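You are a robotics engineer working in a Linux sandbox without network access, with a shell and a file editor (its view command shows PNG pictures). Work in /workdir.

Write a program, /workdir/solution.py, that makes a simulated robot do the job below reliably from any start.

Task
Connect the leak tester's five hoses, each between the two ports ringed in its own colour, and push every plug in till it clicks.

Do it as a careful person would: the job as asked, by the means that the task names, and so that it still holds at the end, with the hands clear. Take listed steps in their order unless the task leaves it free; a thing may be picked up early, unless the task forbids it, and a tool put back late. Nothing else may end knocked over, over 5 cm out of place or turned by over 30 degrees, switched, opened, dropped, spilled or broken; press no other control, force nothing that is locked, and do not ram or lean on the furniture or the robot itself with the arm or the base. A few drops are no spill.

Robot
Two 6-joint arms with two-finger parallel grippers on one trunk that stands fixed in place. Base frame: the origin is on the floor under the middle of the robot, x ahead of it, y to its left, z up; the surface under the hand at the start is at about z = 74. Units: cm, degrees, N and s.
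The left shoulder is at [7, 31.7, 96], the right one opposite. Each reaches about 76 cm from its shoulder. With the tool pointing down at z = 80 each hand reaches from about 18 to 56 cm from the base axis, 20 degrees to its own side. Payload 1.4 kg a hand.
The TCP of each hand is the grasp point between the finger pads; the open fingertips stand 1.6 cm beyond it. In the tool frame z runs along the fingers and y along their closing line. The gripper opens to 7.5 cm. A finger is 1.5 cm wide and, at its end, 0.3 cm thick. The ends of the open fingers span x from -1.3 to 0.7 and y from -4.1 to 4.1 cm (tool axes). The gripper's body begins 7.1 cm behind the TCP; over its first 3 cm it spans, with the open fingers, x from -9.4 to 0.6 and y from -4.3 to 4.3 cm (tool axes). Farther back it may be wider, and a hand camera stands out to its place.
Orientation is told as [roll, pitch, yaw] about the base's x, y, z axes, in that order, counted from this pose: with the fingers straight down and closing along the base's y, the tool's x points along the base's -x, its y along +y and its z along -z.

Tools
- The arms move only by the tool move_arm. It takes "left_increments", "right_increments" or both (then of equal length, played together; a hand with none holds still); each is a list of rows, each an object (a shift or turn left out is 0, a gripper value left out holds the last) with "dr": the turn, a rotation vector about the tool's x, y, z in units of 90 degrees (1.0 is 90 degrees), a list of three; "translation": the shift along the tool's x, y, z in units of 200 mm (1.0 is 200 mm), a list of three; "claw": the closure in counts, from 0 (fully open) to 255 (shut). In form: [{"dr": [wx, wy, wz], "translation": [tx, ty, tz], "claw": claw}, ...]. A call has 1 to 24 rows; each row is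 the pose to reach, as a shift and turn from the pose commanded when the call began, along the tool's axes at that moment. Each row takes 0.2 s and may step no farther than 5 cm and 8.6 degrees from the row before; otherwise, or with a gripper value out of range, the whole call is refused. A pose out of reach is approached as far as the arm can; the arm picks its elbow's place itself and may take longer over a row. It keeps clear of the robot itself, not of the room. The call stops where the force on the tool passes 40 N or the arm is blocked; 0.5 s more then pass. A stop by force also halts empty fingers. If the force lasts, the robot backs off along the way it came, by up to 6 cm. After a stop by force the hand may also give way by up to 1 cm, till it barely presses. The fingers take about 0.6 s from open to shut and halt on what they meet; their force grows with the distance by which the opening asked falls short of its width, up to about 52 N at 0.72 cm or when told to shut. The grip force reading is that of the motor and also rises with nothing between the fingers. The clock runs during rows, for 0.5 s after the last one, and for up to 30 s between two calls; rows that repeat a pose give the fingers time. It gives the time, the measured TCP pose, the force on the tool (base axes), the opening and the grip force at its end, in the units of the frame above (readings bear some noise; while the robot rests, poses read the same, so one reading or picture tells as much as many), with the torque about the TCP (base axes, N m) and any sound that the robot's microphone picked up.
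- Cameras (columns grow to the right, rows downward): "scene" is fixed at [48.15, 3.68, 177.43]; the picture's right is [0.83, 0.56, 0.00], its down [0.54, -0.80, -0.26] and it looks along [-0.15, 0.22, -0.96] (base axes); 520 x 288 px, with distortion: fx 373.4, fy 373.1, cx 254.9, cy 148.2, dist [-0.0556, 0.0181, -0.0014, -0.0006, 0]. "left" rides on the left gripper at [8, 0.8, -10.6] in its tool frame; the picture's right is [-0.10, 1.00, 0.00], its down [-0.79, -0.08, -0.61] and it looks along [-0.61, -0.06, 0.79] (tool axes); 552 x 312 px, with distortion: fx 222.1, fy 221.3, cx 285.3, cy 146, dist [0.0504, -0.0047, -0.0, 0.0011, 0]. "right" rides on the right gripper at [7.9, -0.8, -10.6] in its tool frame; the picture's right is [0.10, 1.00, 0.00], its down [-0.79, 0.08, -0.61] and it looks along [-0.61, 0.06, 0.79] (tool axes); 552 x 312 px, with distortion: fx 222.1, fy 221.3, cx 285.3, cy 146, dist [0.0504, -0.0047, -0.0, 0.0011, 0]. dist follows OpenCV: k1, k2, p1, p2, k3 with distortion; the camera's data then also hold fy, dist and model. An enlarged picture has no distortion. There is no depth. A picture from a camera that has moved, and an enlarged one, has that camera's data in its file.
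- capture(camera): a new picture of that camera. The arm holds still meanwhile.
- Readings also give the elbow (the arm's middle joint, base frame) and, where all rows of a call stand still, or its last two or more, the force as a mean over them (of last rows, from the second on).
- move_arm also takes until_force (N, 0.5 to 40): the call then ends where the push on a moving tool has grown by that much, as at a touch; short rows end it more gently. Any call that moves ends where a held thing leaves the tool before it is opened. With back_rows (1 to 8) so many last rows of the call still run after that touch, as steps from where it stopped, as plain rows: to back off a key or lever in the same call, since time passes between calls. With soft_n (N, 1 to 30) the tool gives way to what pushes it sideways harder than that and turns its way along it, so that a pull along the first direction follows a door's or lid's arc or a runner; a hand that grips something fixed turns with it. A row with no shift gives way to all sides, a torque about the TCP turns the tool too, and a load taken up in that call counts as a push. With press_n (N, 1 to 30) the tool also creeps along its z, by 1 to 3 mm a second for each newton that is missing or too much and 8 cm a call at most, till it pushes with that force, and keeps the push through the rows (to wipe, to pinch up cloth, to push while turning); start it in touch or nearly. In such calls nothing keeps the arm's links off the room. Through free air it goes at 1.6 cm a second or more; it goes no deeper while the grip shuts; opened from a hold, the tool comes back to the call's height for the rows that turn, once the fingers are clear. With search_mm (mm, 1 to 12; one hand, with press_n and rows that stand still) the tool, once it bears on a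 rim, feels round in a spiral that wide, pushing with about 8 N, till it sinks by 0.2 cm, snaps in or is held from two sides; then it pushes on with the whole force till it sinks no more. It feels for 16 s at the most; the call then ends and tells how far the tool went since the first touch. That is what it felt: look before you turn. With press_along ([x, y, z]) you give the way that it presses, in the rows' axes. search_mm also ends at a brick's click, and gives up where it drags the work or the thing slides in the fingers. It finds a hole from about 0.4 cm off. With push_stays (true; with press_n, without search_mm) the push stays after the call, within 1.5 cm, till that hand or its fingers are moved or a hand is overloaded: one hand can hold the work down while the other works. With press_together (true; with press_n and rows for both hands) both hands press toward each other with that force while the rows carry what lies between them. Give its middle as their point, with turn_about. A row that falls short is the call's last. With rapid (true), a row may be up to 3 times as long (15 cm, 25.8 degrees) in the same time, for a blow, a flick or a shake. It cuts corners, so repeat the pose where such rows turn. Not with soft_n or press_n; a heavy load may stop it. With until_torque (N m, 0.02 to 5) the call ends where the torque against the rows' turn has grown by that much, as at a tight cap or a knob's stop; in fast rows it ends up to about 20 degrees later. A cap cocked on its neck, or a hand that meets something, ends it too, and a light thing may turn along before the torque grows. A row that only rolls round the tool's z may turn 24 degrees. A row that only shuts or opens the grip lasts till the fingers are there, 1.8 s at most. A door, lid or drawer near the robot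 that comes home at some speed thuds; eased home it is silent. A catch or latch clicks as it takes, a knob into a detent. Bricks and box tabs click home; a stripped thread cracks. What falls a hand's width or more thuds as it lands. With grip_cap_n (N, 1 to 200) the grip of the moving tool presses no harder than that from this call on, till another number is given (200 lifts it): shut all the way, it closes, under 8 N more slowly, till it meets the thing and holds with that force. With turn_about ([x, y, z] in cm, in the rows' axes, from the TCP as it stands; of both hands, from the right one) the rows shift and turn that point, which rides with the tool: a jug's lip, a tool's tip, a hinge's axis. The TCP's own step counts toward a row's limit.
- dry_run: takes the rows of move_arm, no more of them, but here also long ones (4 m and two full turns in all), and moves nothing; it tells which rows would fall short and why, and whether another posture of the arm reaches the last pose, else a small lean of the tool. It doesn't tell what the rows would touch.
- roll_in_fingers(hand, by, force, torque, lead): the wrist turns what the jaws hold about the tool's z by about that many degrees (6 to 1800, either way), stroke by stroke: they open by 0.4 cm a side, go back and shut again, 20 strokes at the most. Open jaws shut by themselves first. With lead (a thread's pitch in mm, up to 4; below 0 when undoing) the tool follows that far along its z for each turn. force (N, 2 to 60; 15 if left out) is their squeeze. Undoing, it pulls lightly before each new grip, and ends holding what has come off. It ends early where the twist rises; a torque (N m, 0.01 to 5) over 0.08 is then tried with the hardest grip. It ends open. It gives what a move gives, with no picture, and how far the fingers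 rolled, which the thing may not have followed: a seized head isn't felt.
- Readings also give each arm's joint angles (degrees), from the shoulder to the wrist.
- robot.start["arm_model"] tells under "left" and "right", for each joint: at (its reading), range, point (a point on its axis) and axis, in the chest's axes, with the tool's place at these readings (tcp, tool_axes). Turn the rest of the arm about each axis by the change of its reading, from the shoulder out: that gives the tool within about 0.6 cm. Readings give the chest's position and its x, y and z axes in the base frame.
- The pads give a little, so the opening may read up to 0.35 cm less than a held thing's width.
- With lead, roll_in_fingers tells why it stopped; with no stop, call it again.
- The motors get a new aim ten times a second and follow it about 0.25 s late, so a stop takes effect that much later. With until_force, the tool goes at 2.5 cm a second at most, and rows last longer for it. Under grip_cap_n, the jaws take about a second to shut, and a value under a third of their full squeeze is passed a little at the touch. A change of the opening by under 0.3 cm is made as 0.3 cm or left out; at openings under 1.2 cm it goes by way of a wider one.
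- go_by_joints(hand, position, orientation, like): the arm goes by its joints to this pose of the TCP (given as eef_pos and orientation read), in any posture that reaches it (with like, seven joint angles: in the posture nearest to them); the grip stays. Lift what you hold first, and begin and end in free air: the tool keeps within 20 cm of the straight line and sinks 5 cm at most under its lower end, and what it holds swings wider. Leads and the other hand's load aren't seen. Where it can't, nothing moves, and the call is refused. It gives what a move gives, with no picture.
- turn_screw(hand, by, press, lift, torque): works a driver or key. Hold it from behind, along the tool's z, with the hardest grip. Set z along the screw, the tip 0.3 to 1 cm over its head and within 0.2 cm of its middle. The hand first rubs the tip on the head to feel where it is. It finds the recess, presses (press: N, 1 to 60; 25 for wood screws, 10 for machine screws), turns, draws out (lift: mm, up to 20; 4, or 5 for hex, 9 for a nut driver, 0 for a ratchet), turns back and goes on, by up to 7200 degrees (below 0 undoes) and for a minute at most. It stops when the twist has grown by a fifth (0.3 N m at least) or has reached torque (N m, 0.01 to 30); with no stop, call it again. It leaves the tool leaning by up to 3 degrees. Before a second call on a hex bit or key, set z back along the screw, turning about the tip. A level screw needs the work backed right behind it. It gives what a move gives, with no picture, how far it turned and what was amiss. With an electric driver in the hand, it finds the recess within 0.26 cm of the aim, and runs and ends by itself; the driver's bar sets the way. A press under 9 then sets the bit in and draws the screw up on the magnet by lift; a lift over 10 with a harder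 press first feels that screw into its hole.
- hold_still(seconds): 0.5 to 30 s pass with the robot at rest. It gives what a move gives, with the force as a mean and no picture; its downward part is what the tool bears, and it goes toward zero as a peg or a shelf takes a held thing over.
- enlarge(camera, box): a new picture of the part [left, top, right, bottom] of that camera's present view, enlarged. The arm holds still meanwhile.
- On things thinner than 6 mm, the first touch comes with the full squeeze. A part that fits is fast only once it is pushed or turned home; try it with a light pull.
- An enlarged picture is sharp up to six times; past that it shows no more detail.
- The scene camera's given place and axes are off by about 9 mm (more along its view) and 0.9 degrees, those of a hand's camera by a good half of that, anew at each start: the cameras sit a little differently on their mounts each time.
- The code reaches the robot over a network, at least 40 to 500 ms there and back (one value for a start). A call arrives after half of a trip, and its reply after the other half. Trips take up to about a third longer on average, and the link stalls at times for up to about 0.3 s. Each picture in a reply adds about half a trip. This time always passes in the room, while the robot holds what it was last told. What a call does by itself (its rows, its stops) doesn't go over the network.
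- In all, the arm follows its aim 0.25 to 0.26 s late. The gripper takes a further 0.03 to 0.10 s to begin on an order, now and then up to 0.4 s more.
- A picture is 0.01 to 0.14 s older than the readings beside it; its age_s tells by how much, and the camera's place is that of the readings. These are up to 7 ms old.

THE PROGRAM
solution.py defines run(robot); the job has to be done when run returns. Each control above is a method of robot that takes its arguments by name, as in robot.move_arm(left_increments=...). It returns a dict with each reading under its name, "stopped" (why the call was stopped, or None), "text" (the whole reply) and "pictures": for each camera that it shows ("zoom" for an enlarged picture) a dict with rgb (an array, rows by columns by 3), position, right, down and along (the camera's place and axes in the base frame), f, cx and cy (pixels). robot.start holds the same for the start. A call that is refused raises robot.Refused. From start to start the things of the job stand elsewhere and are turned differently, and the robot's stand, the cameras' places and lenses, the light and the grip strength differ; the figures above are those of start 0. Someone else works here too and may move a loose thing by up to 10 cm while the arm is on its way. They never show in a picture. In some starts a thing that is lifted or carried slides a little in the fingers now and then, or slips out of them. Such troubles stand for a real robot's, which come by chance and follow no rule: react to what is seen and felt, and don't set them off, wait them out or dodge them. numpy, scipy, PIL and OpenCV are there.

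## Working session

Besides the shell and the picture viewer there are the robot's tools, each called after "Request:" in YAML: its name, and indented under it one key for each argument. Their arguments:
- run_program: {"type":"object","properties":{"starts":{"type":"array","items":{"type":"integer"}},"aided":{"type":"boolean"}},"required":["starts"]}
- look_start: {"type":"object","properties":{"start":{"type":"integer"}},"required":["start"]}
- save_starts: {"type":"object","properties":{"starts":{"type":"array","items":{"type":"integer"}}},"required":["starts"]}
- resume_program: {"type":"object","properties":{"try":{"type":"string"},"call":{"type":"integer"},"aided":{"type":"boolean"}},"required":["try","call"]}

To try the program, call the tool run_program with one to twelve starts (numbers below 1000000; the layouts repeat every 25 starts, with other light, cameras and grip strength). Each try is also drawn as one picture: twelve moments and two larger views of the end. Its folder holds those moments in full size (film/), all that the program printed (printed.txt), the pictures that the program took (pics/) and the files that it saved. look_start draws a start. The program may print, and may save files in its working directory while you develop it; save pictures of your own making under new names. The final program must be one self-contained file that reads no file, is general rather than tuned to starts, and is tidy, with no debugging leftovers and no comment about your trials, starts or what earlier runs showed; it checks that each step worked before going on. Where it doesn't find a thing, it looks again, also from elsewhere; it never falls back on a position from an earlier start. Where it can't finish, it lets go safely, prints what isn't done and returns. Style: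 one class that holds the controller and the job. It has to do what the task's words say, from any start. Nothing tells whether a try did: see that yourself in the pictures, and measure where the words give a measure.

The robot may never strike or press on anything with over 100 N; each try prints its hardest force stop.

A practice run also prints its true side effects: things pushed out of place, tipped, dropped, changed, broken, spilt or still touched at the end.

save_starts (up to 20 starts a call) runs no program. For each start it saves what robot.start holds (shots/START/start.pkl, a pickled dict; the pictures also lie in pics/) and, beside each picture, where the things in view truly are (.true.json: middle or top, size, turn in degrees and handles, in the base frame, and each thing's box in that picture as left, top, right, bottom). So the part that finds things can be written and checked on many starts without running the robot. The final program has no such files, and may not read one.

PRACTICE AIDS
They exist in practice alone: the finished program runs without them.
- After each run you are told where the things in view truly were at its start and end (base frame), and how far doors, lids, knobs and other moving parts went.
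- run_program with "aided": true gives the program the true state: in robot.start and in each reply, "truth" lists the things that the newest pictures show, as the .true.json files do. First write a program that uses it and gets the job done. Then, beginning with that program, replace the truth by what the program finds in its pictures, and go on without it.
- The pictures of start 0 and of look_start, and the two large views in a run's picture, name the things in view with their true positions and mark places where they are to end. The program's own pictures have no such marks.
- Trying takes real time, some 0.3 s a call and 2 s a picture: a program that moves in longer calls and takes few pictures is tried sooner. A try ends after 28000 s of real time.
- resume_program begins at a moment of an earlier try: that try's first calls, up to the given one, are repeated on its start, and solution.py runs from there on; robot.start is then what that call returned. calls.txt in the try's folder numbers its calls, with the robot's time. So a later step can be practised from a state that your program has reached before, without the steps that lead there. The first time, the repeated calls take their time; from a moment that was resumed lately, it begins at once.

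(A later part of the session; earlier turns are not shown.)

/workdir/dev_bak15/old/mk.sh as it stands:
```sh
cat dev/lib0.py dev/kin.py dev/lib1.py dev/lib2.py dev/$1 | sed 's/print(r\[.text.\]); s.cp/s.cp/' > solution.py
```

View /workdir/tmp/a.png

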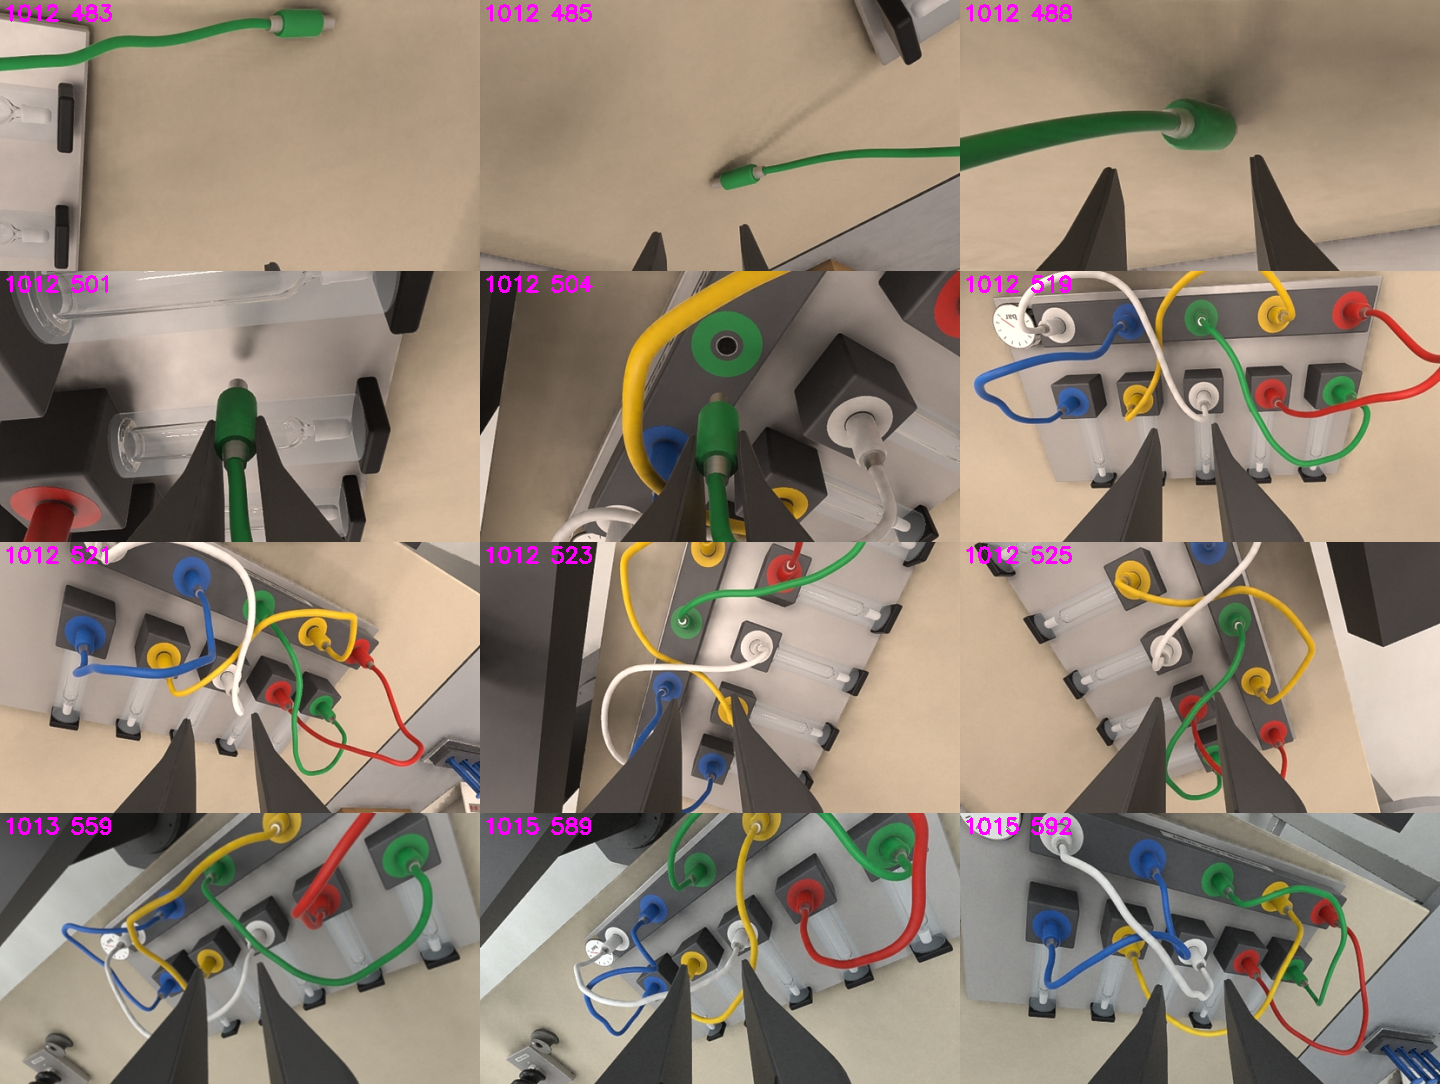

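```bash
cd /workdir; ls; cmp solution.py tmp/solution_v2.py && echo same; wc -l solution.py; ls tries 2>/dev/null | tail -5
```

```text
__pycache__
dev
dev_bak10
dev_bak11
dev_bak12
dev_bak13
dev_bak14
dev_bak15
dev_bak5
dev_bak6
dev_bak8
dev_bak9
pics
runs
shots
solution.py
start0
tmp
same
2038 solution.py
```

```bash
cd /workdir; grep -n "def " solution.py | sed -n 1,220p
```

```text
25:def norm(v):
29:def unit(v):
33:def cross(a, b):
37:def wrap(angle):
41:def turn(axis, angle):
48:def from_vector(v):
52:def to_vector(rotation):
56:def orthonormal(columns):
61:def swing(axis, a, b):
66:def level(heading):
70:def bearing(v):
74:def attitude(heading, tilt=0., roll=0.):
83:def make_arm(model, chest):
97:def forward(arm, q):
108:def inverse(arm, p, R):
129:def within_limits(arm, q):
135:def joint_margin(arm, q):
184:def claw_for(opening):
188:def hand_points(opening):
199:def tops(boxes, points, margin):
208:def project(view, points):
213:def rays(view, pixels):
218:def on_plane(view, pixels, height):
223:def sample(image, pixels):
229:def in_frame(view, pixels, margin=2):
233:def tint(rgb, colour):
242:def name_colour(rgb):
249:def find_edges(image, pixels, normals, reach):
264:def spot_rings(rgb):
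289:def ring_middle(view, pixels):
302:def find_rings(view):
318:def circle(middle, radius, count=40):
322:def fit_tester(rings):
344:def fit_ring(view, colour, middle):
357:        def misses(x):
365:def ramp(value, none, full):
369:def likeness(view, colour):
380:def shows_hole(view, sures, colour, port):
384:    def shown(image, *radii):
392:def disc(radius):
396:def hose_pixels(view, colour, distance):
408:def stretches(points):
420:def closed(view, sure, distance):
426:def spot_sleeves(view, sure, height):
444:def outline_axes(view, middles, axes):
452:def score_plugs(view, sure, middles, axes):
457:    def shown(places):
469:def directions(dips, step=10):
473:def resting_height(axes):
479:def spot_plugs(view, colour, table, dips=(0,)):
494:def plug_axes(axis):
500:def sleeve_outline(view, middle, axis, count=56):
520:def fit_plug(views, images, middle, axis, reaches, prior, play=0.):
538:        def posed(x):
541:        def gaps(x):
546:        def misses(x):
558:def meet(lines):
565:def refine_plug(views, colour, middle, axis, table):
569:    def prior(place, way):
576:def match_plug(views, colour, guess, table, is_free):
596:def lean(axis):
601:def beside_pad(tip, axis):
606:def held_edges(view, tips, axes):
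618:def refine_held(view, image, tip, angle, off_pad):
624:    def axis_of(x):
627:    def gaps(x):
630:    def misses(x):
644:def fit_held(view, colour, expected, off_pad, midlines):
656:    def scored(midline):
677:    def __init__(self, robot):
695:    def use_arm(self, side):
706:    def read_pose(self, reply):
710:    def take_reply(self, reply):
719:    def reset_command(self):
730:    def joints_for(self, p, R):
733:    def path(self, start, goal):
742:    def drive(self, *goals, step=4., **options):
761:    def rows_to(self, poses):
765:    def fell_short(self, reply):
768:    def can_press(self, p, R, force):
775:    def move(self, rows, **options):
785:    def pause(self, seconds=.5):
788:    def give_way(self, q, force, point):
793:    def go(self, p, R, via=(), step=4., push=None, **options):
808:    def settle(self, p, R, tolerance=.15, tries=5, point=PAD, via=(), step=4.):
810:        def miss():
833:    def set_grip(self, opening, force=200):
839:    def on_tester(self, local):
843:    def tester_local(self, points):
847:    def port(self, key):
850:    def open_ports(self, colour):
853:    def unfinished(self):
856:    def begun(self):
860:    def own_side(self):
864:    def lane(self, colour):
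867:    def hose_side(self, colour):
872:    def clearance(self, points, margin=.3, hoses=False):
886:    def reachable(self, p, R, margin=3.):
890:    def radius(self, p):
894:    def outward(self, p):
898:    def raised(self, p, R, height):
910:    def travel(self, p, R, height=None, step=4., tolerance=2.5):
921:    def in_tool_axes(self, picture, reply):
927:    def placed(self, shot, p, R, mount=None):
933:    def look(self, target=None, width=None):
952:    def balance(self, view):
958:    def viewpoint(self, target, wishes, room=3.):
970:    def rest_pose(self, swung=50):
976:    def search_tester(self, swung):
994:    def find_tester(self):
1006:    def match_rings(self, rings, within):
1015:    def calibrate(self):
1035:        def misses(x):
1051:    def port_views(self):
1061:    def check_tester(self):
1074:    def name_ports(self, view, rings):
1088:    def follow(self, seen):
1093:        def misses(x):
1102:    def wished_place(self):
1107:    def shortfall(self):
1114:    def make_room(self):
1135:    def limit_slide(self):
1145:    def free_hoses(self):
1156:    def clear_band(self, edge):
1174:    def gather(self):
1186:    def pull_tester(self, k, distance):
1212:    def overlook(self, target, bare=False):
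1228:    def scan_front(self):
1233:    def find_wall(self, view):
1245:    def hose_points(self, view, colour):
1252:    def hose_places(self, colours):
1256:    def crowding(self, colour, places, room=2.2):
1261:    def kink(self, colour, middle, axis):
1266:    def plugs_in(self, view, colour):
1272:    def survey(self, colours):
1283:    def tries_at(self, place):
1286:    def effort(self, colour, score, middle, axis):
1295:    def hinders(self, colour):
1301:    def in_work_area(self, place):
1306:    def is_free(self, places, margin=0.):
1311:    def side_pose(self, target, axis, side):
1323:    def measure_plug(self, colour, guess, axis):
1346:    def look_closely(self, colour, guess, axis):
1356:    def sense(self, colour):
1360:    def can_grasp(self, p, R, opening, margin):
1366:    def plan_grasp(self, middle, axis, sense, rough=False):
1394:    def plan_pinch(self, place, way):
1406:    def roll_hose(self, place):
1424:    def drag_hose(self, colour, focus, shifts):
1463:    def fetch(self, colour, middle):
1474:    def pick(self, colour, middle, axis, grasp):
1502:    def touch_table(self, p, R):
1508:    def close_on(self, colour, axis, length):
1518:    def better_place(self, colour, middle, axis):
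1533:    def regrip(self, colour, place, way, grasp):
1548:    def check_hold(self):
1552:    def open_fingers(self):
1555:    def release(self, rise=6.):
1560:    def take(self, colour, middle, axis):
1575:    def lay_out(self):
1591:    def shed(self):
1601:    def hang_out(self, lane):
1607:    def measure_hold(self, colour, leeway):
1625:    def assume(self, angle, length=None, off_pad=0.):
1633:    def pivot(self, face, heading, sense, end):
1645:        def pose(slant, tilt, shift=0):
1673:    def is_upright(self, key):
1677:    def stand_up(self, colour, key):
1707:    def heading_at(self, colour, key):
1711:    def approach(self, colour, key, swung=0):
1735:    def upright(self, axes, place):
1740:    def hover(self, colour, key, axes):
1752:    def set_down(self, axes, aim, height):
1763:    def press_home(self, axes, touch, port, gauged):
1785:    def feel_in(self, axes, port):
1792:        def near(place, radius):
1817:    def seat(self, colour, key):
1845:    def lift_clear(self, height):
1866:    def take_out(self, colour):
1897:    def take_next(self):
1917:    def connect_next(self):
1943:    def check_seats(self):
1953:    def put_down(self):
1975:    def prepare(self):
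1981:    def arrange(self):
1991:    def step(self):
2004:    def attempt(self, action):
2014:    def work(self):
2028:    def let_go(self):
2037:def run(robot):
```

```bash
cd /workdir; sed -n 1590,2038p solution.py
```

```text
    def shed(self):
        """Tips the hand low over the table, camera down, so that a hose that has caught on the camera slides off."""
        out = self.outward(self.on_tester([35, 0, 0]))
        p = np.r_[self.arm.points[0][:2], self.table + 21] + 60 * level(out)
        self.travel(p, attitude(out + 180, -55), self.table + 25)
        self.go(p, attitude(out + 180, -100))
        self.go(*self.raised(p, attitude(out + 180, -55), self.table + 26))

    # ------------------------------------------------------ standing a plug up

    def hang_out(self, lane):
        """Lifts a loose hose until it hangs, and carries it out so that its tail will come down beyond the other hoses."""
        place = min((self.on_tester([x, lane, 0]) for x in range(30, 44)), key=lambda place: abs(self.radius(place) - HANG_REACH))
        above = self.raised(place, attitude(self.tester[1] + 180, -42), self.table + 27.5)
        self.go(*above, via=[self.raised(self.p, self.R, self.table + 8), self.raised(self.p, self.R, self.table + 27)])

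    def measure_hold(self, colour, leeway):
        """Finds how the plug sits in the fingers, unless it was seen far better before; gives the view.

        The things behind the plug can mislead, so a lean that is new by more than a leeway has to show clearly, or twice.
        """
        self.check_hold()
        view = self.look(self.p + self.R @ (self.held[0] - .5 * self.held[1]), 18)
        tool = self.placed(view.shot, np.zeros(3), np.eye(3))
        midlines = [np.median(self.midlines)] if len(self.midlines) > 2 else np.arange(-.56, .57, .07)
        merit, tip, axis = fit_held(tool, colour, lean(self.held[1]), self.off_pad, midlines)
        self.midlines += [(tip - SLEEVE_MIDDLE * axis)[1]] * int(merit > 1.45)
        self.trust = max(self.trust - .15, 0)
        surprise = min(abs(lean(axis) - other) for other in self.leans) > leeway
        self.leans.append(lean(axis))
        if merit > max(self.trust, 1.45 if surprise else 1.15 if colour == 'white' else 1.3):
            self.held, self.trust = (tip, axis), merit
        return view

    def assume(self, angle, length=None, off_pad=0.):
        """Takes the plug to sit at a lean, until it is seen."""
        if length is None:
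            length = np.clip((self.held[0] - PAD) @ self.held[1], 2, 3.6)
        axis = turn((0, 1, 0), angle) @ UP
        self.held = PAD + length * axis - [off_pad, 0, 0], axis
        self.trust, self.off_pad, self.leans = 0, off_pad, [angle]

    def pivot(self, face, heading, sense, end):
        """Turns the plug in a light grip: its tip rests on a face while the hand swings up to an end slant, then tilts.

        The face is a cap on the camera's side (sense 1), where the fingertips end the stroke,
        or a chamber's flank on the other side (sense -1). Gives how far the hand went beyond its aim.
        """
        tip, axis = self.held
        angle, length, way = lean(axis), np.clip((tip - PAD) @ axis, 2, 3.8), level(heading) * sense
        force, tilts = (2.5, range(8, -20, -3)) if sense > 0 else (1.4, (-25, -21, -17))
        if sense > 0:
            face = face + UP * max(-.75 - length * cos(radians(end)), -3.15)

        def pose(slant, tilt, shift=0):
            R = attitude(heading, tilt)
            pad = face - way * NIPPLE_RADIUS + length * (UP * cos(radians(slant)) - way * sin(radians(slant)))
            return pad + shift - R @ PAD, R

        last = next((tilt for tilt in tilts if self.reachable(*pose(end, tilt, -way), 2)), tilts[-1])
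        first = sense * min(sense * np.clip(sense * 38 - angle, -28, 25), sense * last)
        start = sense * (angle + first)
        above = pose(start, first, 6 * UP - way)
        via = [self.raised(self.p, self.R, face[2] + 8), self.raised(*above, self.table + 11), above]
        self.settle(*pose(start, first, -.9 * way), .4, 2, via=via, step=3)
        self.set_grip(0, 2)
        for tilt, via in ((first, [pose((start + end) / 2, first)]), (last, [])):
            for _ in range(4):
                self.go(*pose(end, tilt), via=via, step=.8, push=(way * force, face))
                short = (pose(end, tilt)[0] - self.p) @ way
                if short < .4:
                    break
                via, force = [], force + .7
        self.set_grip(0)
        if sense > 0:
            self.assume(end - last, off_pad=.3)
        else:
            self.assume(-last - 14, off_pad=-.15)
        self.go(*self.raised(*pose(end, last, -way), face[2] + 10), via=[pose(end, last, .5 * UP - way)], step=3)
        self.check_hold()
        return -short

    def is_upright(self, key):
        least, most = UPRIGHT_LEANS[key[0]]
        return least < lean(self.held[1]) < most

    def stand_up(self, colour, key):
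        """Turns the held plug until it points nearly along the fingers.

        A flank is used at most one lane from the hose's block: from there the hose pulls aside, clear of the camera.
        """
        yaw, side = self.tester[1], self.hose_side(colour)
        if not self.trust and lean(self.held[1]) > 45:
            self.measure_hold(colour, 13)
        for _ in range(3):
            if self.is_upright(key) or (self.begun() and lean(self.held[1]) > 15):
                break
            if self.tester_local(self.p)[0] < 11:
                self.lift_clear(self.table + 18)
            if lean(self.held[1]) > 15:
                self.pivot(self.on_tester([CAP_FACE, PORTS[key][1], 0]), yaw + 180, 1, 21)
                self.measure_hold(colour, 13)
                continue
            before, lane = self.held, np.clip(PORTS[key][1], self.lane(colour) - PITCH, self.lane(colour) + PITCH)
            flank = self.on_tester([15, lane + side * CHAMBER_RADIUS, CHAMBER_AXIS - .3])
            beyond = self.pivot(flank, yaw + side * 90, -1, max(-8 - 7 * self.pivots, -25))
            self.pivots += 1
            self.measure_hold(colour, 90)
            if beyond > .5 and not (self.trust and self.is_upright(key)):
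                self.held = before
                raise RuntimeError(f'the tip of the {colour} plug passed over the chamber')
        if not self.is_upright(key):
            raise RuntimeError(f'the {colour} plug does not stand up in the fingers')

    # -------------------------------------------------------- seating a plug

    def heading_at(self, colour, key):
        """The hand's heading at a port that suits the way in which the held hose leaves it."""
        return self.tester[1] + (180 if key[0] == BLOCKS else 125 * self.hose_side(colour))

    def approach(self, colour, key, swung=0):
        """Axes for a plug over its port that keep the hand off the robot and the arches, and leave the held hose its way.

        Close to the robot's shelf the hand may have to slant away from it a little.
        """
        arches = [np.linspace(PORTS[self.ports[BLOCKS, other]], PORTS[self.ports[MANIFOLD, other]], 9) + 11 * UP
                  for other in COLOURS if key[0] == BLOCKS and not self.open_ports(other)]
        home = self.port(key) - SLEEVE_FRONT * UP
        cramped = home[0] < SHELF_ROOM + 3 + 9 * (key[0] == BLOCKS)
        options = []
        for aside, slant in product(range(-55, 56, 5), (0, 3, 6) if cramped else (0,)):
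            axes = turn((0, 1, 0), slant) @ attitude(self.heading_at(colour, key) + aside)
            p, R = self.upright(axes, home)
            room = self.clearance(p + hand_points(GRASP_OPENING) @ R.T).min()
            x, y, _ = ((self.on_tester(np.reshape(arches, (-1, 3))) - p) @ R).T
            cost = (abs(aside - swung) / 20 + slant / 2.5 + np.minimum(1.6 - x, 5.3 - np.abs(y)).max(initial=0)
                    + 10 * max(-room, 0) + 50 * (not (self.reachable(p, R) and self.reachable(p + 6 * UP, R))))
            options.append(SimpleNamespace(cost=cost, axes=axes, pose=(p, R), aside=aside, slant=slant))
        options.sort(key=lambda option: option.cost)
        for force, option in product((30, 16), options[:40]):
            if not cramped or option.cost < options[0].cost + 8 and self.can_press(*option.pose, force):
                return option.axes
        return options[0].axes

    def upright(self, axes, place):
        """The pose that has the held plug along the third of some axes, with its tip at a place."""
        R = axes @ turn((0, 1, 0), -lean(self.held[1]))
        return place - R @ self.held[0], R

    def hover(self, colour, key, axes):
        """Holds the plug over its port and measures both; gives the port's place, or None if it is not seen."""
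        port = self.port(key)
        height = 11 if key[0] == MANIFOLD and self.tester_local(self.p)[0] > 6 else 5
        if norm((self.p - port)[:2]) > 3:
            via = [self.raised(self.p, self.R, port[2] + height + 3), self.upright(axes, port + UP * height)]
        else:
            via = [(self.p + 2 * UP, self.R)] * int(self.p[2] < port[2] + 5)
        self.settle(*self.upright(axes, port + UP * 4.5), .5, 3, via=via, step=3)
        seen = fit_ring(self.measure_hold(colour, 6), colour, port)
        return seen

    def set_down(self, axes, aim, height):
        """Lowers the tip from a height over a place until it touches; gives where it is then."""
        tip = self.held[0]
        self.settle(*self.upright(axes, aim + height * UP), .1, 4, point=tip, step=1)
        for depth in (.3, .8, 1.3):
            self.go(*self.upright(axes, aim - depth * UP), step=.6)
            touch = self.p + self.R @ tip
            if touch[2] > aim[2] - depth + .12:
                break
        return touch

    def press_home(self, axes, touch, port, gauged):
        """Pushes ever harder while the tip seems to go in, until it clicks; gives the depth it had under a medium push.

        Once the hold is gauged by touch, a tip that stays level with the port is known to be beside the hole.
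        """
        place, depths = touch, []
        for force in (7, 14, 21, 26, 31):
            try:
                self.go(*self.upright(axes, np.r_[touch[:2], place[2]]), step=.8, push=(-force * UP, touch))
            except RuntimeError:
                if 'snap' not in self.heard:
                    raise
            place = self.p + self.R @ self.held[0]
            depths.append(port[2] - place[2] - FLAT_GIVE)
            beside = (depths[-1] > 2 or force == 14 and gauged and depths[1] < .25
                      or force == 21 and depths[2] - depths[0] < (.25 if depths[2] > .5 else .5))
            if 'snap' in self.heard or beside or norm((place - touch)[:2]) > .9:
                break
        if not self.reply['stopped']:
            self.go(*self.upright(axes, np.r_[touch[:2], place[2] + .15]), step=1.5)
        return depths[:2][-1]

    def feel_in(self, axes, port):
        """Tries place after place on a port, the likeliest first; tells whether the plug went in and clicked.

        The tip's distance from the camera is known least well; the height at which a miss rests puts that right.
        """
        spots = np.array([(x, y, 0) for x, y in product(np.arange(-.5, .51, .05), repeat=2)])

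        def near(place, radius):
            return np.exp(-.5 * ((spots - place)[:, :2] ** 2).sum(1) / radius ** 2)

        chance, drift = near(.05 * axes[:, 0], .18), np.zeros(3)
        self.heard.discard('snap')
        for tries in range(7):
            aim = port + max(spots, key=lambda spot: chance @ near(spot, .12))
            touch = self.set_down(axes, aim - drift, .4 if tries else .55)
            drift = (drift + .4 * (touch - aim)) * [1, 1, 0]
            depth = self.press_home(axes, touch, port, tries > 0)
            if 'snap' in self.heard:
                return True
            if depth > 1.6:
                raise RuntimeError(f'the {self.colour} plug lies askew in the fingers')
            if not tries or abs(depth) > .4:
                sight = self.R @ (self.held[0] - self.lens.origin)
                error = np.clip(depth, -.8, 1.4) * np.r_[sight[:2] / min(sight[2], -norm(sight[:2])), 1]
                self.held, touch = (self.held[0] + error @ self.R, self.held[1]), touch + error
                self.off_pad = np.clip(beside_pad(*self.held), -.8, .8)
                if abs(depth) > .7 or tries:
                    self.trust = min(self.trust, .1)
                    return False
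            chance *= 1 - .9 * near(touch - port, .13)
        return False

    def seat(self, colour, key):
        """Stands the held plug up, pushes it into its port and lets go."""
        self.pivots = unseen = unsure = 0
        for swung in (0, 0, 15, -15, 0, 15, -15):
            self.stand_up(colour, key)
            axes = self.approach(colour, key, swung)
            port = self.hover(colour, key, axes)
            if 'pop' in self.heard:
                raise RuntimeError('a plug has been pulled out')
            unseen += port is None
            unsure += not self.trust
            if unsure > 4:
                raise RuntimeError(f'the {colour} plug does not show in the fingers')
            if not self.trust and swung:
                self.assume(-20, off_pad=self.off_pad)
            if not (self.trust and self.is_upright(key)):
                continue
            if unseen > 2:
                raise RuntimeError(f'the {colour} ring is not where it was')
            if self.feel_in(axes, self.port(key) if port is None else port):
                self.seated.add(key)
                self.expected, self.tried = None, []
                self.set_grip(GRASP_OPENING)
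                self.held = None
                self.lift_clear(self.table + 23)
                return
        raise RuntimeError(f'the {colour} plug did not click')

    def lift_clear(self, height):
        """Lifts the hand from among the arches; if one hangs on it, the hand backs down and rises elsewhere."""
        ahead, R = unit(self.R[:, 0] * [1, 1, 0]), self.R
        pad = self.p + R @ PAD
        low = np.r_[pad[:2], max(self.tester[0][2] + 6, pad[2] - 2)]
        via = []
        for shift, swung in ((0, 0), (7, 0), (0, 60), (0, -60), (-6, 0)):
            place, axes = low + shift * ahead, turn(UP, swung) @ R
            place[0] = max(place[0], min(low[0], SHELF_ROOM))
            pose = place - axes @ PAD, axes
            try:
                if via and self.reachable(*pose):
                    self.go(*pose, via, step=2)
                elif via:
                    continue
                self.go(*self.raised(*pose, height), **dict(until_force=6) if len(self.seated) > 2 else {})
                return
            except RuntimeError:
                via = [pose]
        self.go(*self.raised(self.p, self.R, height), step=2)

    def take_out(self, colour):
        """Draws out a hose's one seated plug for a fresh start; every other time it also lays the hose on the table."""
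        key = next(self.ports[row, colour] for row in (BLOCKS, MANIFOLD) if self.ports[row, colour] in self.seated)
        self.seated.discard(key)
        self.assume(10, GRIP_PLACE)
        p, R = self.upright(self.approach(colour, key), self.port(key) - SLEEVE_FRONT * UP)
        self.seated.add(key)
        self.held = None
        behind = p - 4 * unit(R[:, 0] * [1, 1, 0])
        self.claw = claw_for(3.4)
        self.travel(behind + .6 * UP, R, tolerance=.4)
        self.settle(p, R, .25, 3, step=1.2)
        self.close_on(colour, -UP, GRIP_PLACE)
        self.heard.discard('pop')
        start = self.p
        for force in (8, 14, 20, 26, 32):
            self.go(start + .5 * UP, R, step=.8, push=(force * UP, p))
            if 'pop' in self.heard or self.p[2] > start[2] + 2:
                break
        else:
            self.go(start, R, step=1.5)
            raise RuntimeError(f'the {colour} plug does not come out')
        self.heard.discard('pop')
        self.seated.discard(key)
        self.lift_clear(self.table + 26)
        self.restarts += 1
        if self.restarts % 2 == 0:
            self.lay_out()

    # ---------------------------------------------------------------- the job

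    def take_next(self):
        """Finds the plug to take next and takes it; a hose that is begun comes first."""
        expected, self.expected = self.expected, None
        plug = expected and self.measure_plug(*expected)
        if plug:
            return self.take(expected[0], *plug)
        self.check_tester()
        colours = self.begun() or self.unfinished()
        plug = self.survey(colours)
        if plug:
            return self.take(*self.look_closely(*plug))
        if self.setbacks % 3 == 0 and not self.begun():
            self.shed()
        hoses = [(self.radius(place) + 4 * self.tries_at(place), colour, list(place))
                 for colour in colours for place, _ in stretches(self.hose_places([colour]))]
        if not hoses:
            self.setbacks += 2
            raise RuntimeError(f'no loose plug in sight: {", ".join(colours)}')
        self.fetch(min(hoses)[1], np.array(min(hoses)[2]))

    def connect_next(self):
        """Takes the next plug and seats it; a begun hose that keeps failing is taken out again."""
        if 'pop' in self.heard:
            self.shed()
            self.check_seats()
        begun = self.begun()
        if begun and (self.setbacks > 4 or self.open_ports(begun[0])[0][0] == BLOCKS):
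            self.setbacks, self.expected = 0, None
            self.check_tester()
            self.take_out(begun[0])
        else:
            self.take_next()
        if not self.held:
            return
        colour = self.colour
        if colour in self.begun():
            self.go(*self.raised(self.p, self.R, self.table + 9), step=2)
        else:
            self.hang_out(self.lane(colour))
        self.seat(colour, self.open_ports(colour)[0])
        self.setbacks = 0
        if colour in self.begun():
            self.expected = colour, self.on_tester([30, self.lane(colour), -2.7]), unit(level(self.tester[1]) - .8 * UP)
        else:
            self.arranged = False

    def check_seats(self):
        """Looks at the ports from several sides, and strikes out those that show an empty hole."""
        least = .65 if 'pop' in self.heard else .72
        self.heard.discard('pop')
        for view in self.port_views():
            sures = {colour: likeness(view, colour) for colour in COLOURS}
            holes = {key: shows_hole(view, sures, colour, self.port(key))
                     for (_, colour), key in self.ports.items() if key in self.seated}
            self.seated = {key for key in holes if holes[key] < least}

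    def put_down(self):
        """Lays what the hand holds on the table in front of the tester, and lifts the hand clear."""
        if self.opening < SLEEVE_GRIP[0]:
            self.held = None
        if self.tester_local(self.p)[0] < 11:
            if not self.held:
                self.open_fingers()
            self.lift_clear(self.table + 18)
        if self.held and self.colour not in self.begun():
            self.lay_out()
            return
        if self.held:
            tip, axis = self.held
            for x, less in product((33, 31, 29), (0, 10, 20)):
                place = self.on_tester([x, self.lane(self.colour), 1.2 - PORT_HEIGHT])
                R = attitude(self.tester[1] + 180, max(min(-60 - lean(axis), 0) - less, -30))
                if self.reachable(place - R @ tip, R):
                    break
            self.travel(place - R @ tip, R, self.table + 11, step=3, tolerance=1)
            self.expected = self.colour, place - SLEEVE_MIDDLE * R @ axis, unit(level(self.tester[1]) - .7 * UP)
        self.release()

    def prepare(self):
        self.find_tester()
        self.calibrate()
        self.check_tester()
        self.home = self.on_tester(TESTER_MIDDLE)

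    def arrange(self):
        """Brings the tester and the hoses to where the hand can work, unless that keeps failing."""
        if self.setbacks < 5:
            if self.setbacks:
                self.check_tester()
            if not self.seated:
                self.make_room()
            self.gather()
        self.arranged, self.setbacks = True, 0

    def step(self):
        """Does the next thing that is to do; tells whether the job is done."""
        if self.home is None:
            self.prepare()
        self.reset_command()
        if len(self.seated) == len(PORTS):
            self.check_seats()
            return len(self.seated) == len(PORTS)
        if not self.arranged:
            self.arrange()
        self.connect_next()
        return False

    def attempt(self, action):
        """The result of an action, or None after a mishap."""
        try:
            return action()
        except (RuntimeError, ValueError, LookupError, cv2.error, self.robot.Refused) as trouble:
            print(f'Setback: {trouble}')
            self.reset_command()
            self.setbacks += 1
            return None

    def work(self):
        """Seats plug after plug; after a mishap it lets go and looks afresh."""
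        done, mishaps = False, 0
        while not done and self.reply['clock'] < TIME_LIMIT and mishaps < MOST_MISHAPS:
            done = self.attempt(self.step)
            if done is None:
                mishaps += 1
                self.let_go()
        if self.side:
            self.attempt(lambda: self.travel(*self.rest_pose(), height=self.table + 28))
        missing = [f'the {colour} plug at the {("manifold", "block")[row]}' for row, colour in product((BLOCKS, MANIFOLD), COLOURS)
                   if self.ports.get((row, colour)) not in self.seated]
        print('Not done: ' + ', '.join(missing) if missing else 'All ten plugs have clicked home.')

    def let_go(self):
        for _ in range(3):
            if self.home is not None:
                self.attempt(self.put_down)
            if not self.held:
                return
        self.attempt(self.release)


def run(robot):
    HoseJob(robot).work()
```

```bash
cd /workdir; ls runs | tail -30; ls runs/044* ; cat dev/x10.py; cat dev/x5.py; cat dev/mk.sh
```

```text
042_start161
042_start163
042_start168
042_start170
042_start172
042_start174
043_start1000
043_start1001
043_start1002
043_start1003
043_start1004
043_start1005
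043_start1006
043_start1007
043_start1008
043_start1009
043_start1010
043_start1011
044_start1012
044_start1013
044_start1014
044_start1015
044_start1016
044_start1017
044_start1018
044_start1019
044_start1020
044_start1021
044_start1022
044_start1024
runs/044_start1012:
calls.txt
film
film.png
pics
printed.txt
solution.py

runs/044_start1013:
calls.txt
film
film.png
pics
printed.txt
solution.py

runs/044_start1014:
calls.txt
film
film.png
pics
printed.txt
solution.py

runs/044_start1015:
calls.txt
film
film.png
pics
printed.txt
solution.py

runs/044_start1016:
calls.txt
film
film.png
pics
printed.txt
solution.py

runs/044_start1017:
calls.txt
film
film.png
pics
printed.txt
solution.py

runs/044_start1018:
calls.txt
film
film.png
pics
printed.txt
solution.py

runs/044_start1019:
calls.txt
film
film.png
pics
printed.txt
solution.py

runs/044_start1020:
calls.txt
film
film.png
pics
printed.txt
solution.py

runs/044_start1021:
calls.txt
film
film.png
pics
printed.txt
solution.py

runs/044_start1022:
calls.txt
film
film.png
pics
printed.txt
solution.py

runs/044_start1024:
calls.txt
film
film.png
pics
printed.txt
solution.py
def run(robot):
    global SIDE
    j = begin(robot, ('040_start136', 266))
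    SIDE = True
    try:
        for _ in range(3):
            if j.attempt(j.step) is None: j.let_go()
    except Exception: say(traceback.format_exc())
TIME_LIMIT, MOST_MISHAPS = 2200, 16
def run(robot):
    global SIDE
    j = begin(robot)
    SIDE = False
    try:
        j.work()
    except Exception: say(traceback.format_exc())
cd /workdir/dev; cat geo.py parts.py see.py $( [ -f plug.py ] && echo plug.py ) core.py $( [ -f job.py ] && echo job.py ) dbg.py $1 > ../solution.py; python3 -m py_compile ../solution.py
```

```bash
cd /workdir; tail -25 runs/044_start1012/calls.txt | cut -c1-250; cat runs/044_start1012/printed.txt | cut -c1-400 | head -60; cat dev/dbg.py
```

```text
448 864.2 s enlarge
449 865.0 s dry_run
450 868.3 s move_arm
451 868.6 s enlarge
452 871.2 s move_arm
453 872.5 s move_arm
454 873.9 s move_arm
455 875.2 s move_arm
456 877.1 s move_arm
457 878.7 s move_arm
458 880.1 s move_arm
459 881.8 s move_arm
460 883.5 s move_arm
461 884.7 s move_arm
462 892.5 s move_arm
463 893.6 s go_by_joints
464 896.5 s move_arm
465 896.9 s enlarge
466 899.8 s move_arm
467 900.2 s enlarge
468 904.5 s move_arm
469 904.9 s enlarge
470 910.4 s move_arm
471 910.8 s enlarge
472 913.7 s move_arm
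All ten plugs have clicked home.


import pickle, traceback, os, time
T0e = os.times().elapsed
np.set_printoptions(precision=2, suppress=True, linewidth=200)
LOG = open('log.txt', 'w')
SIDE = False
def say(*a): print(*a, file=LOG, flush=True)
class Counted:
    def __init__(s, robot, n=0): s.robot, s.n, s.start, s.Refused = robot, n, robot.start, robot.Refused
    def __getattr__(s, name):
        f = getattr(s.robot, name)
        def call(**k):
            s.n += 1
            return f(**k)
        return call
def _trace(self, tag):
    r = self.reply; heard = [l for l in r['text'].split('\n') if not l.startswith(('left_', 'right_', 'chest', 'clock', 'truth', 'stopped', 'stops so'))]
    pad = self.p + self.R @ PAD
    say('  .', self.robot.n, 't', r['clock'], 'w', round(os.times().elapsed - T0e), 'pad', self.tester_local(pad) if self.tester else pad, 'lag', (self.read_pose(r)[0] - self.command[0]).round(1), 'F', r[self.side + '_ft_force'], 'op', self.opening, 'q', self.q.round(0), r['stopped'] or '', *heard)
def _seen(self, r):
    self.truth = r.get('truth', [])
    say('  . pic', self.robot.n)
def _keep(self, tag, view, **more):
    d = dict(tag=tag, rgb=np.uint8(np.clip(view.rgb, 0, 255)), f=view.f, centre=view.centre, origin=view.origin, axes=view.axes, p=self.p, R=self.R, opening=self.opening,
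             tester=self.tester, table=self.table, seated=set(self.seated), truth=getattr(self, 'truth', []), n=self.robot.n, **more)
    pickle.dump(d, open('data.pkl', 'ab'))
def _side(self, P, w=45):
    if not SIDE: return
    c = self.scene; u, v = (lambda l: np.array([c['cx'], c['cy']]) + c['f'] * l[:2] / l[2])(np.array([c['right'], c['down'], c['along']]) @ (P - c['position']))
    u, v = np.clip(u, w, 520 - w), np.clip(v, w * .56, 288 - w * .56)
    self.robot.enlarge(camera='scene', box=[int(u - w), int(v - w * .56), int(u + w), int(v + w * .56)]); say('  . side', self.robot.n)
def _mark(self):
    say('== mark', self.robot.n, sorted(self.seated))
    pickle.dump({k: v for k, v in self.__dict__.items() if k != 'robot'}, open('state_%d.pkl' % self.robot.n, 'wb'))
HoseJob.trace, HoseJob.seen, HoseJob.keep, HoseJob.side_view, HoseJob.mark = _trace, _seen, _keep, _side, _mark
def begin(robot, resume=None):
    j = HoseJob(Counted(robot))
    if resume:
        j.__dict__.update(pickle.load(open('/workdir/runs/%s/state_%d.pkl' % resume, 'rb'))); j.robot.n = resume[1]
    else:
        j.scene = {k: np.array(v) for k, v in robot.start['pictures']['scene'].items() if k in ('cx', 'cy', 'f', 'right', 'down', 'along', 'position')}
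    return j
```

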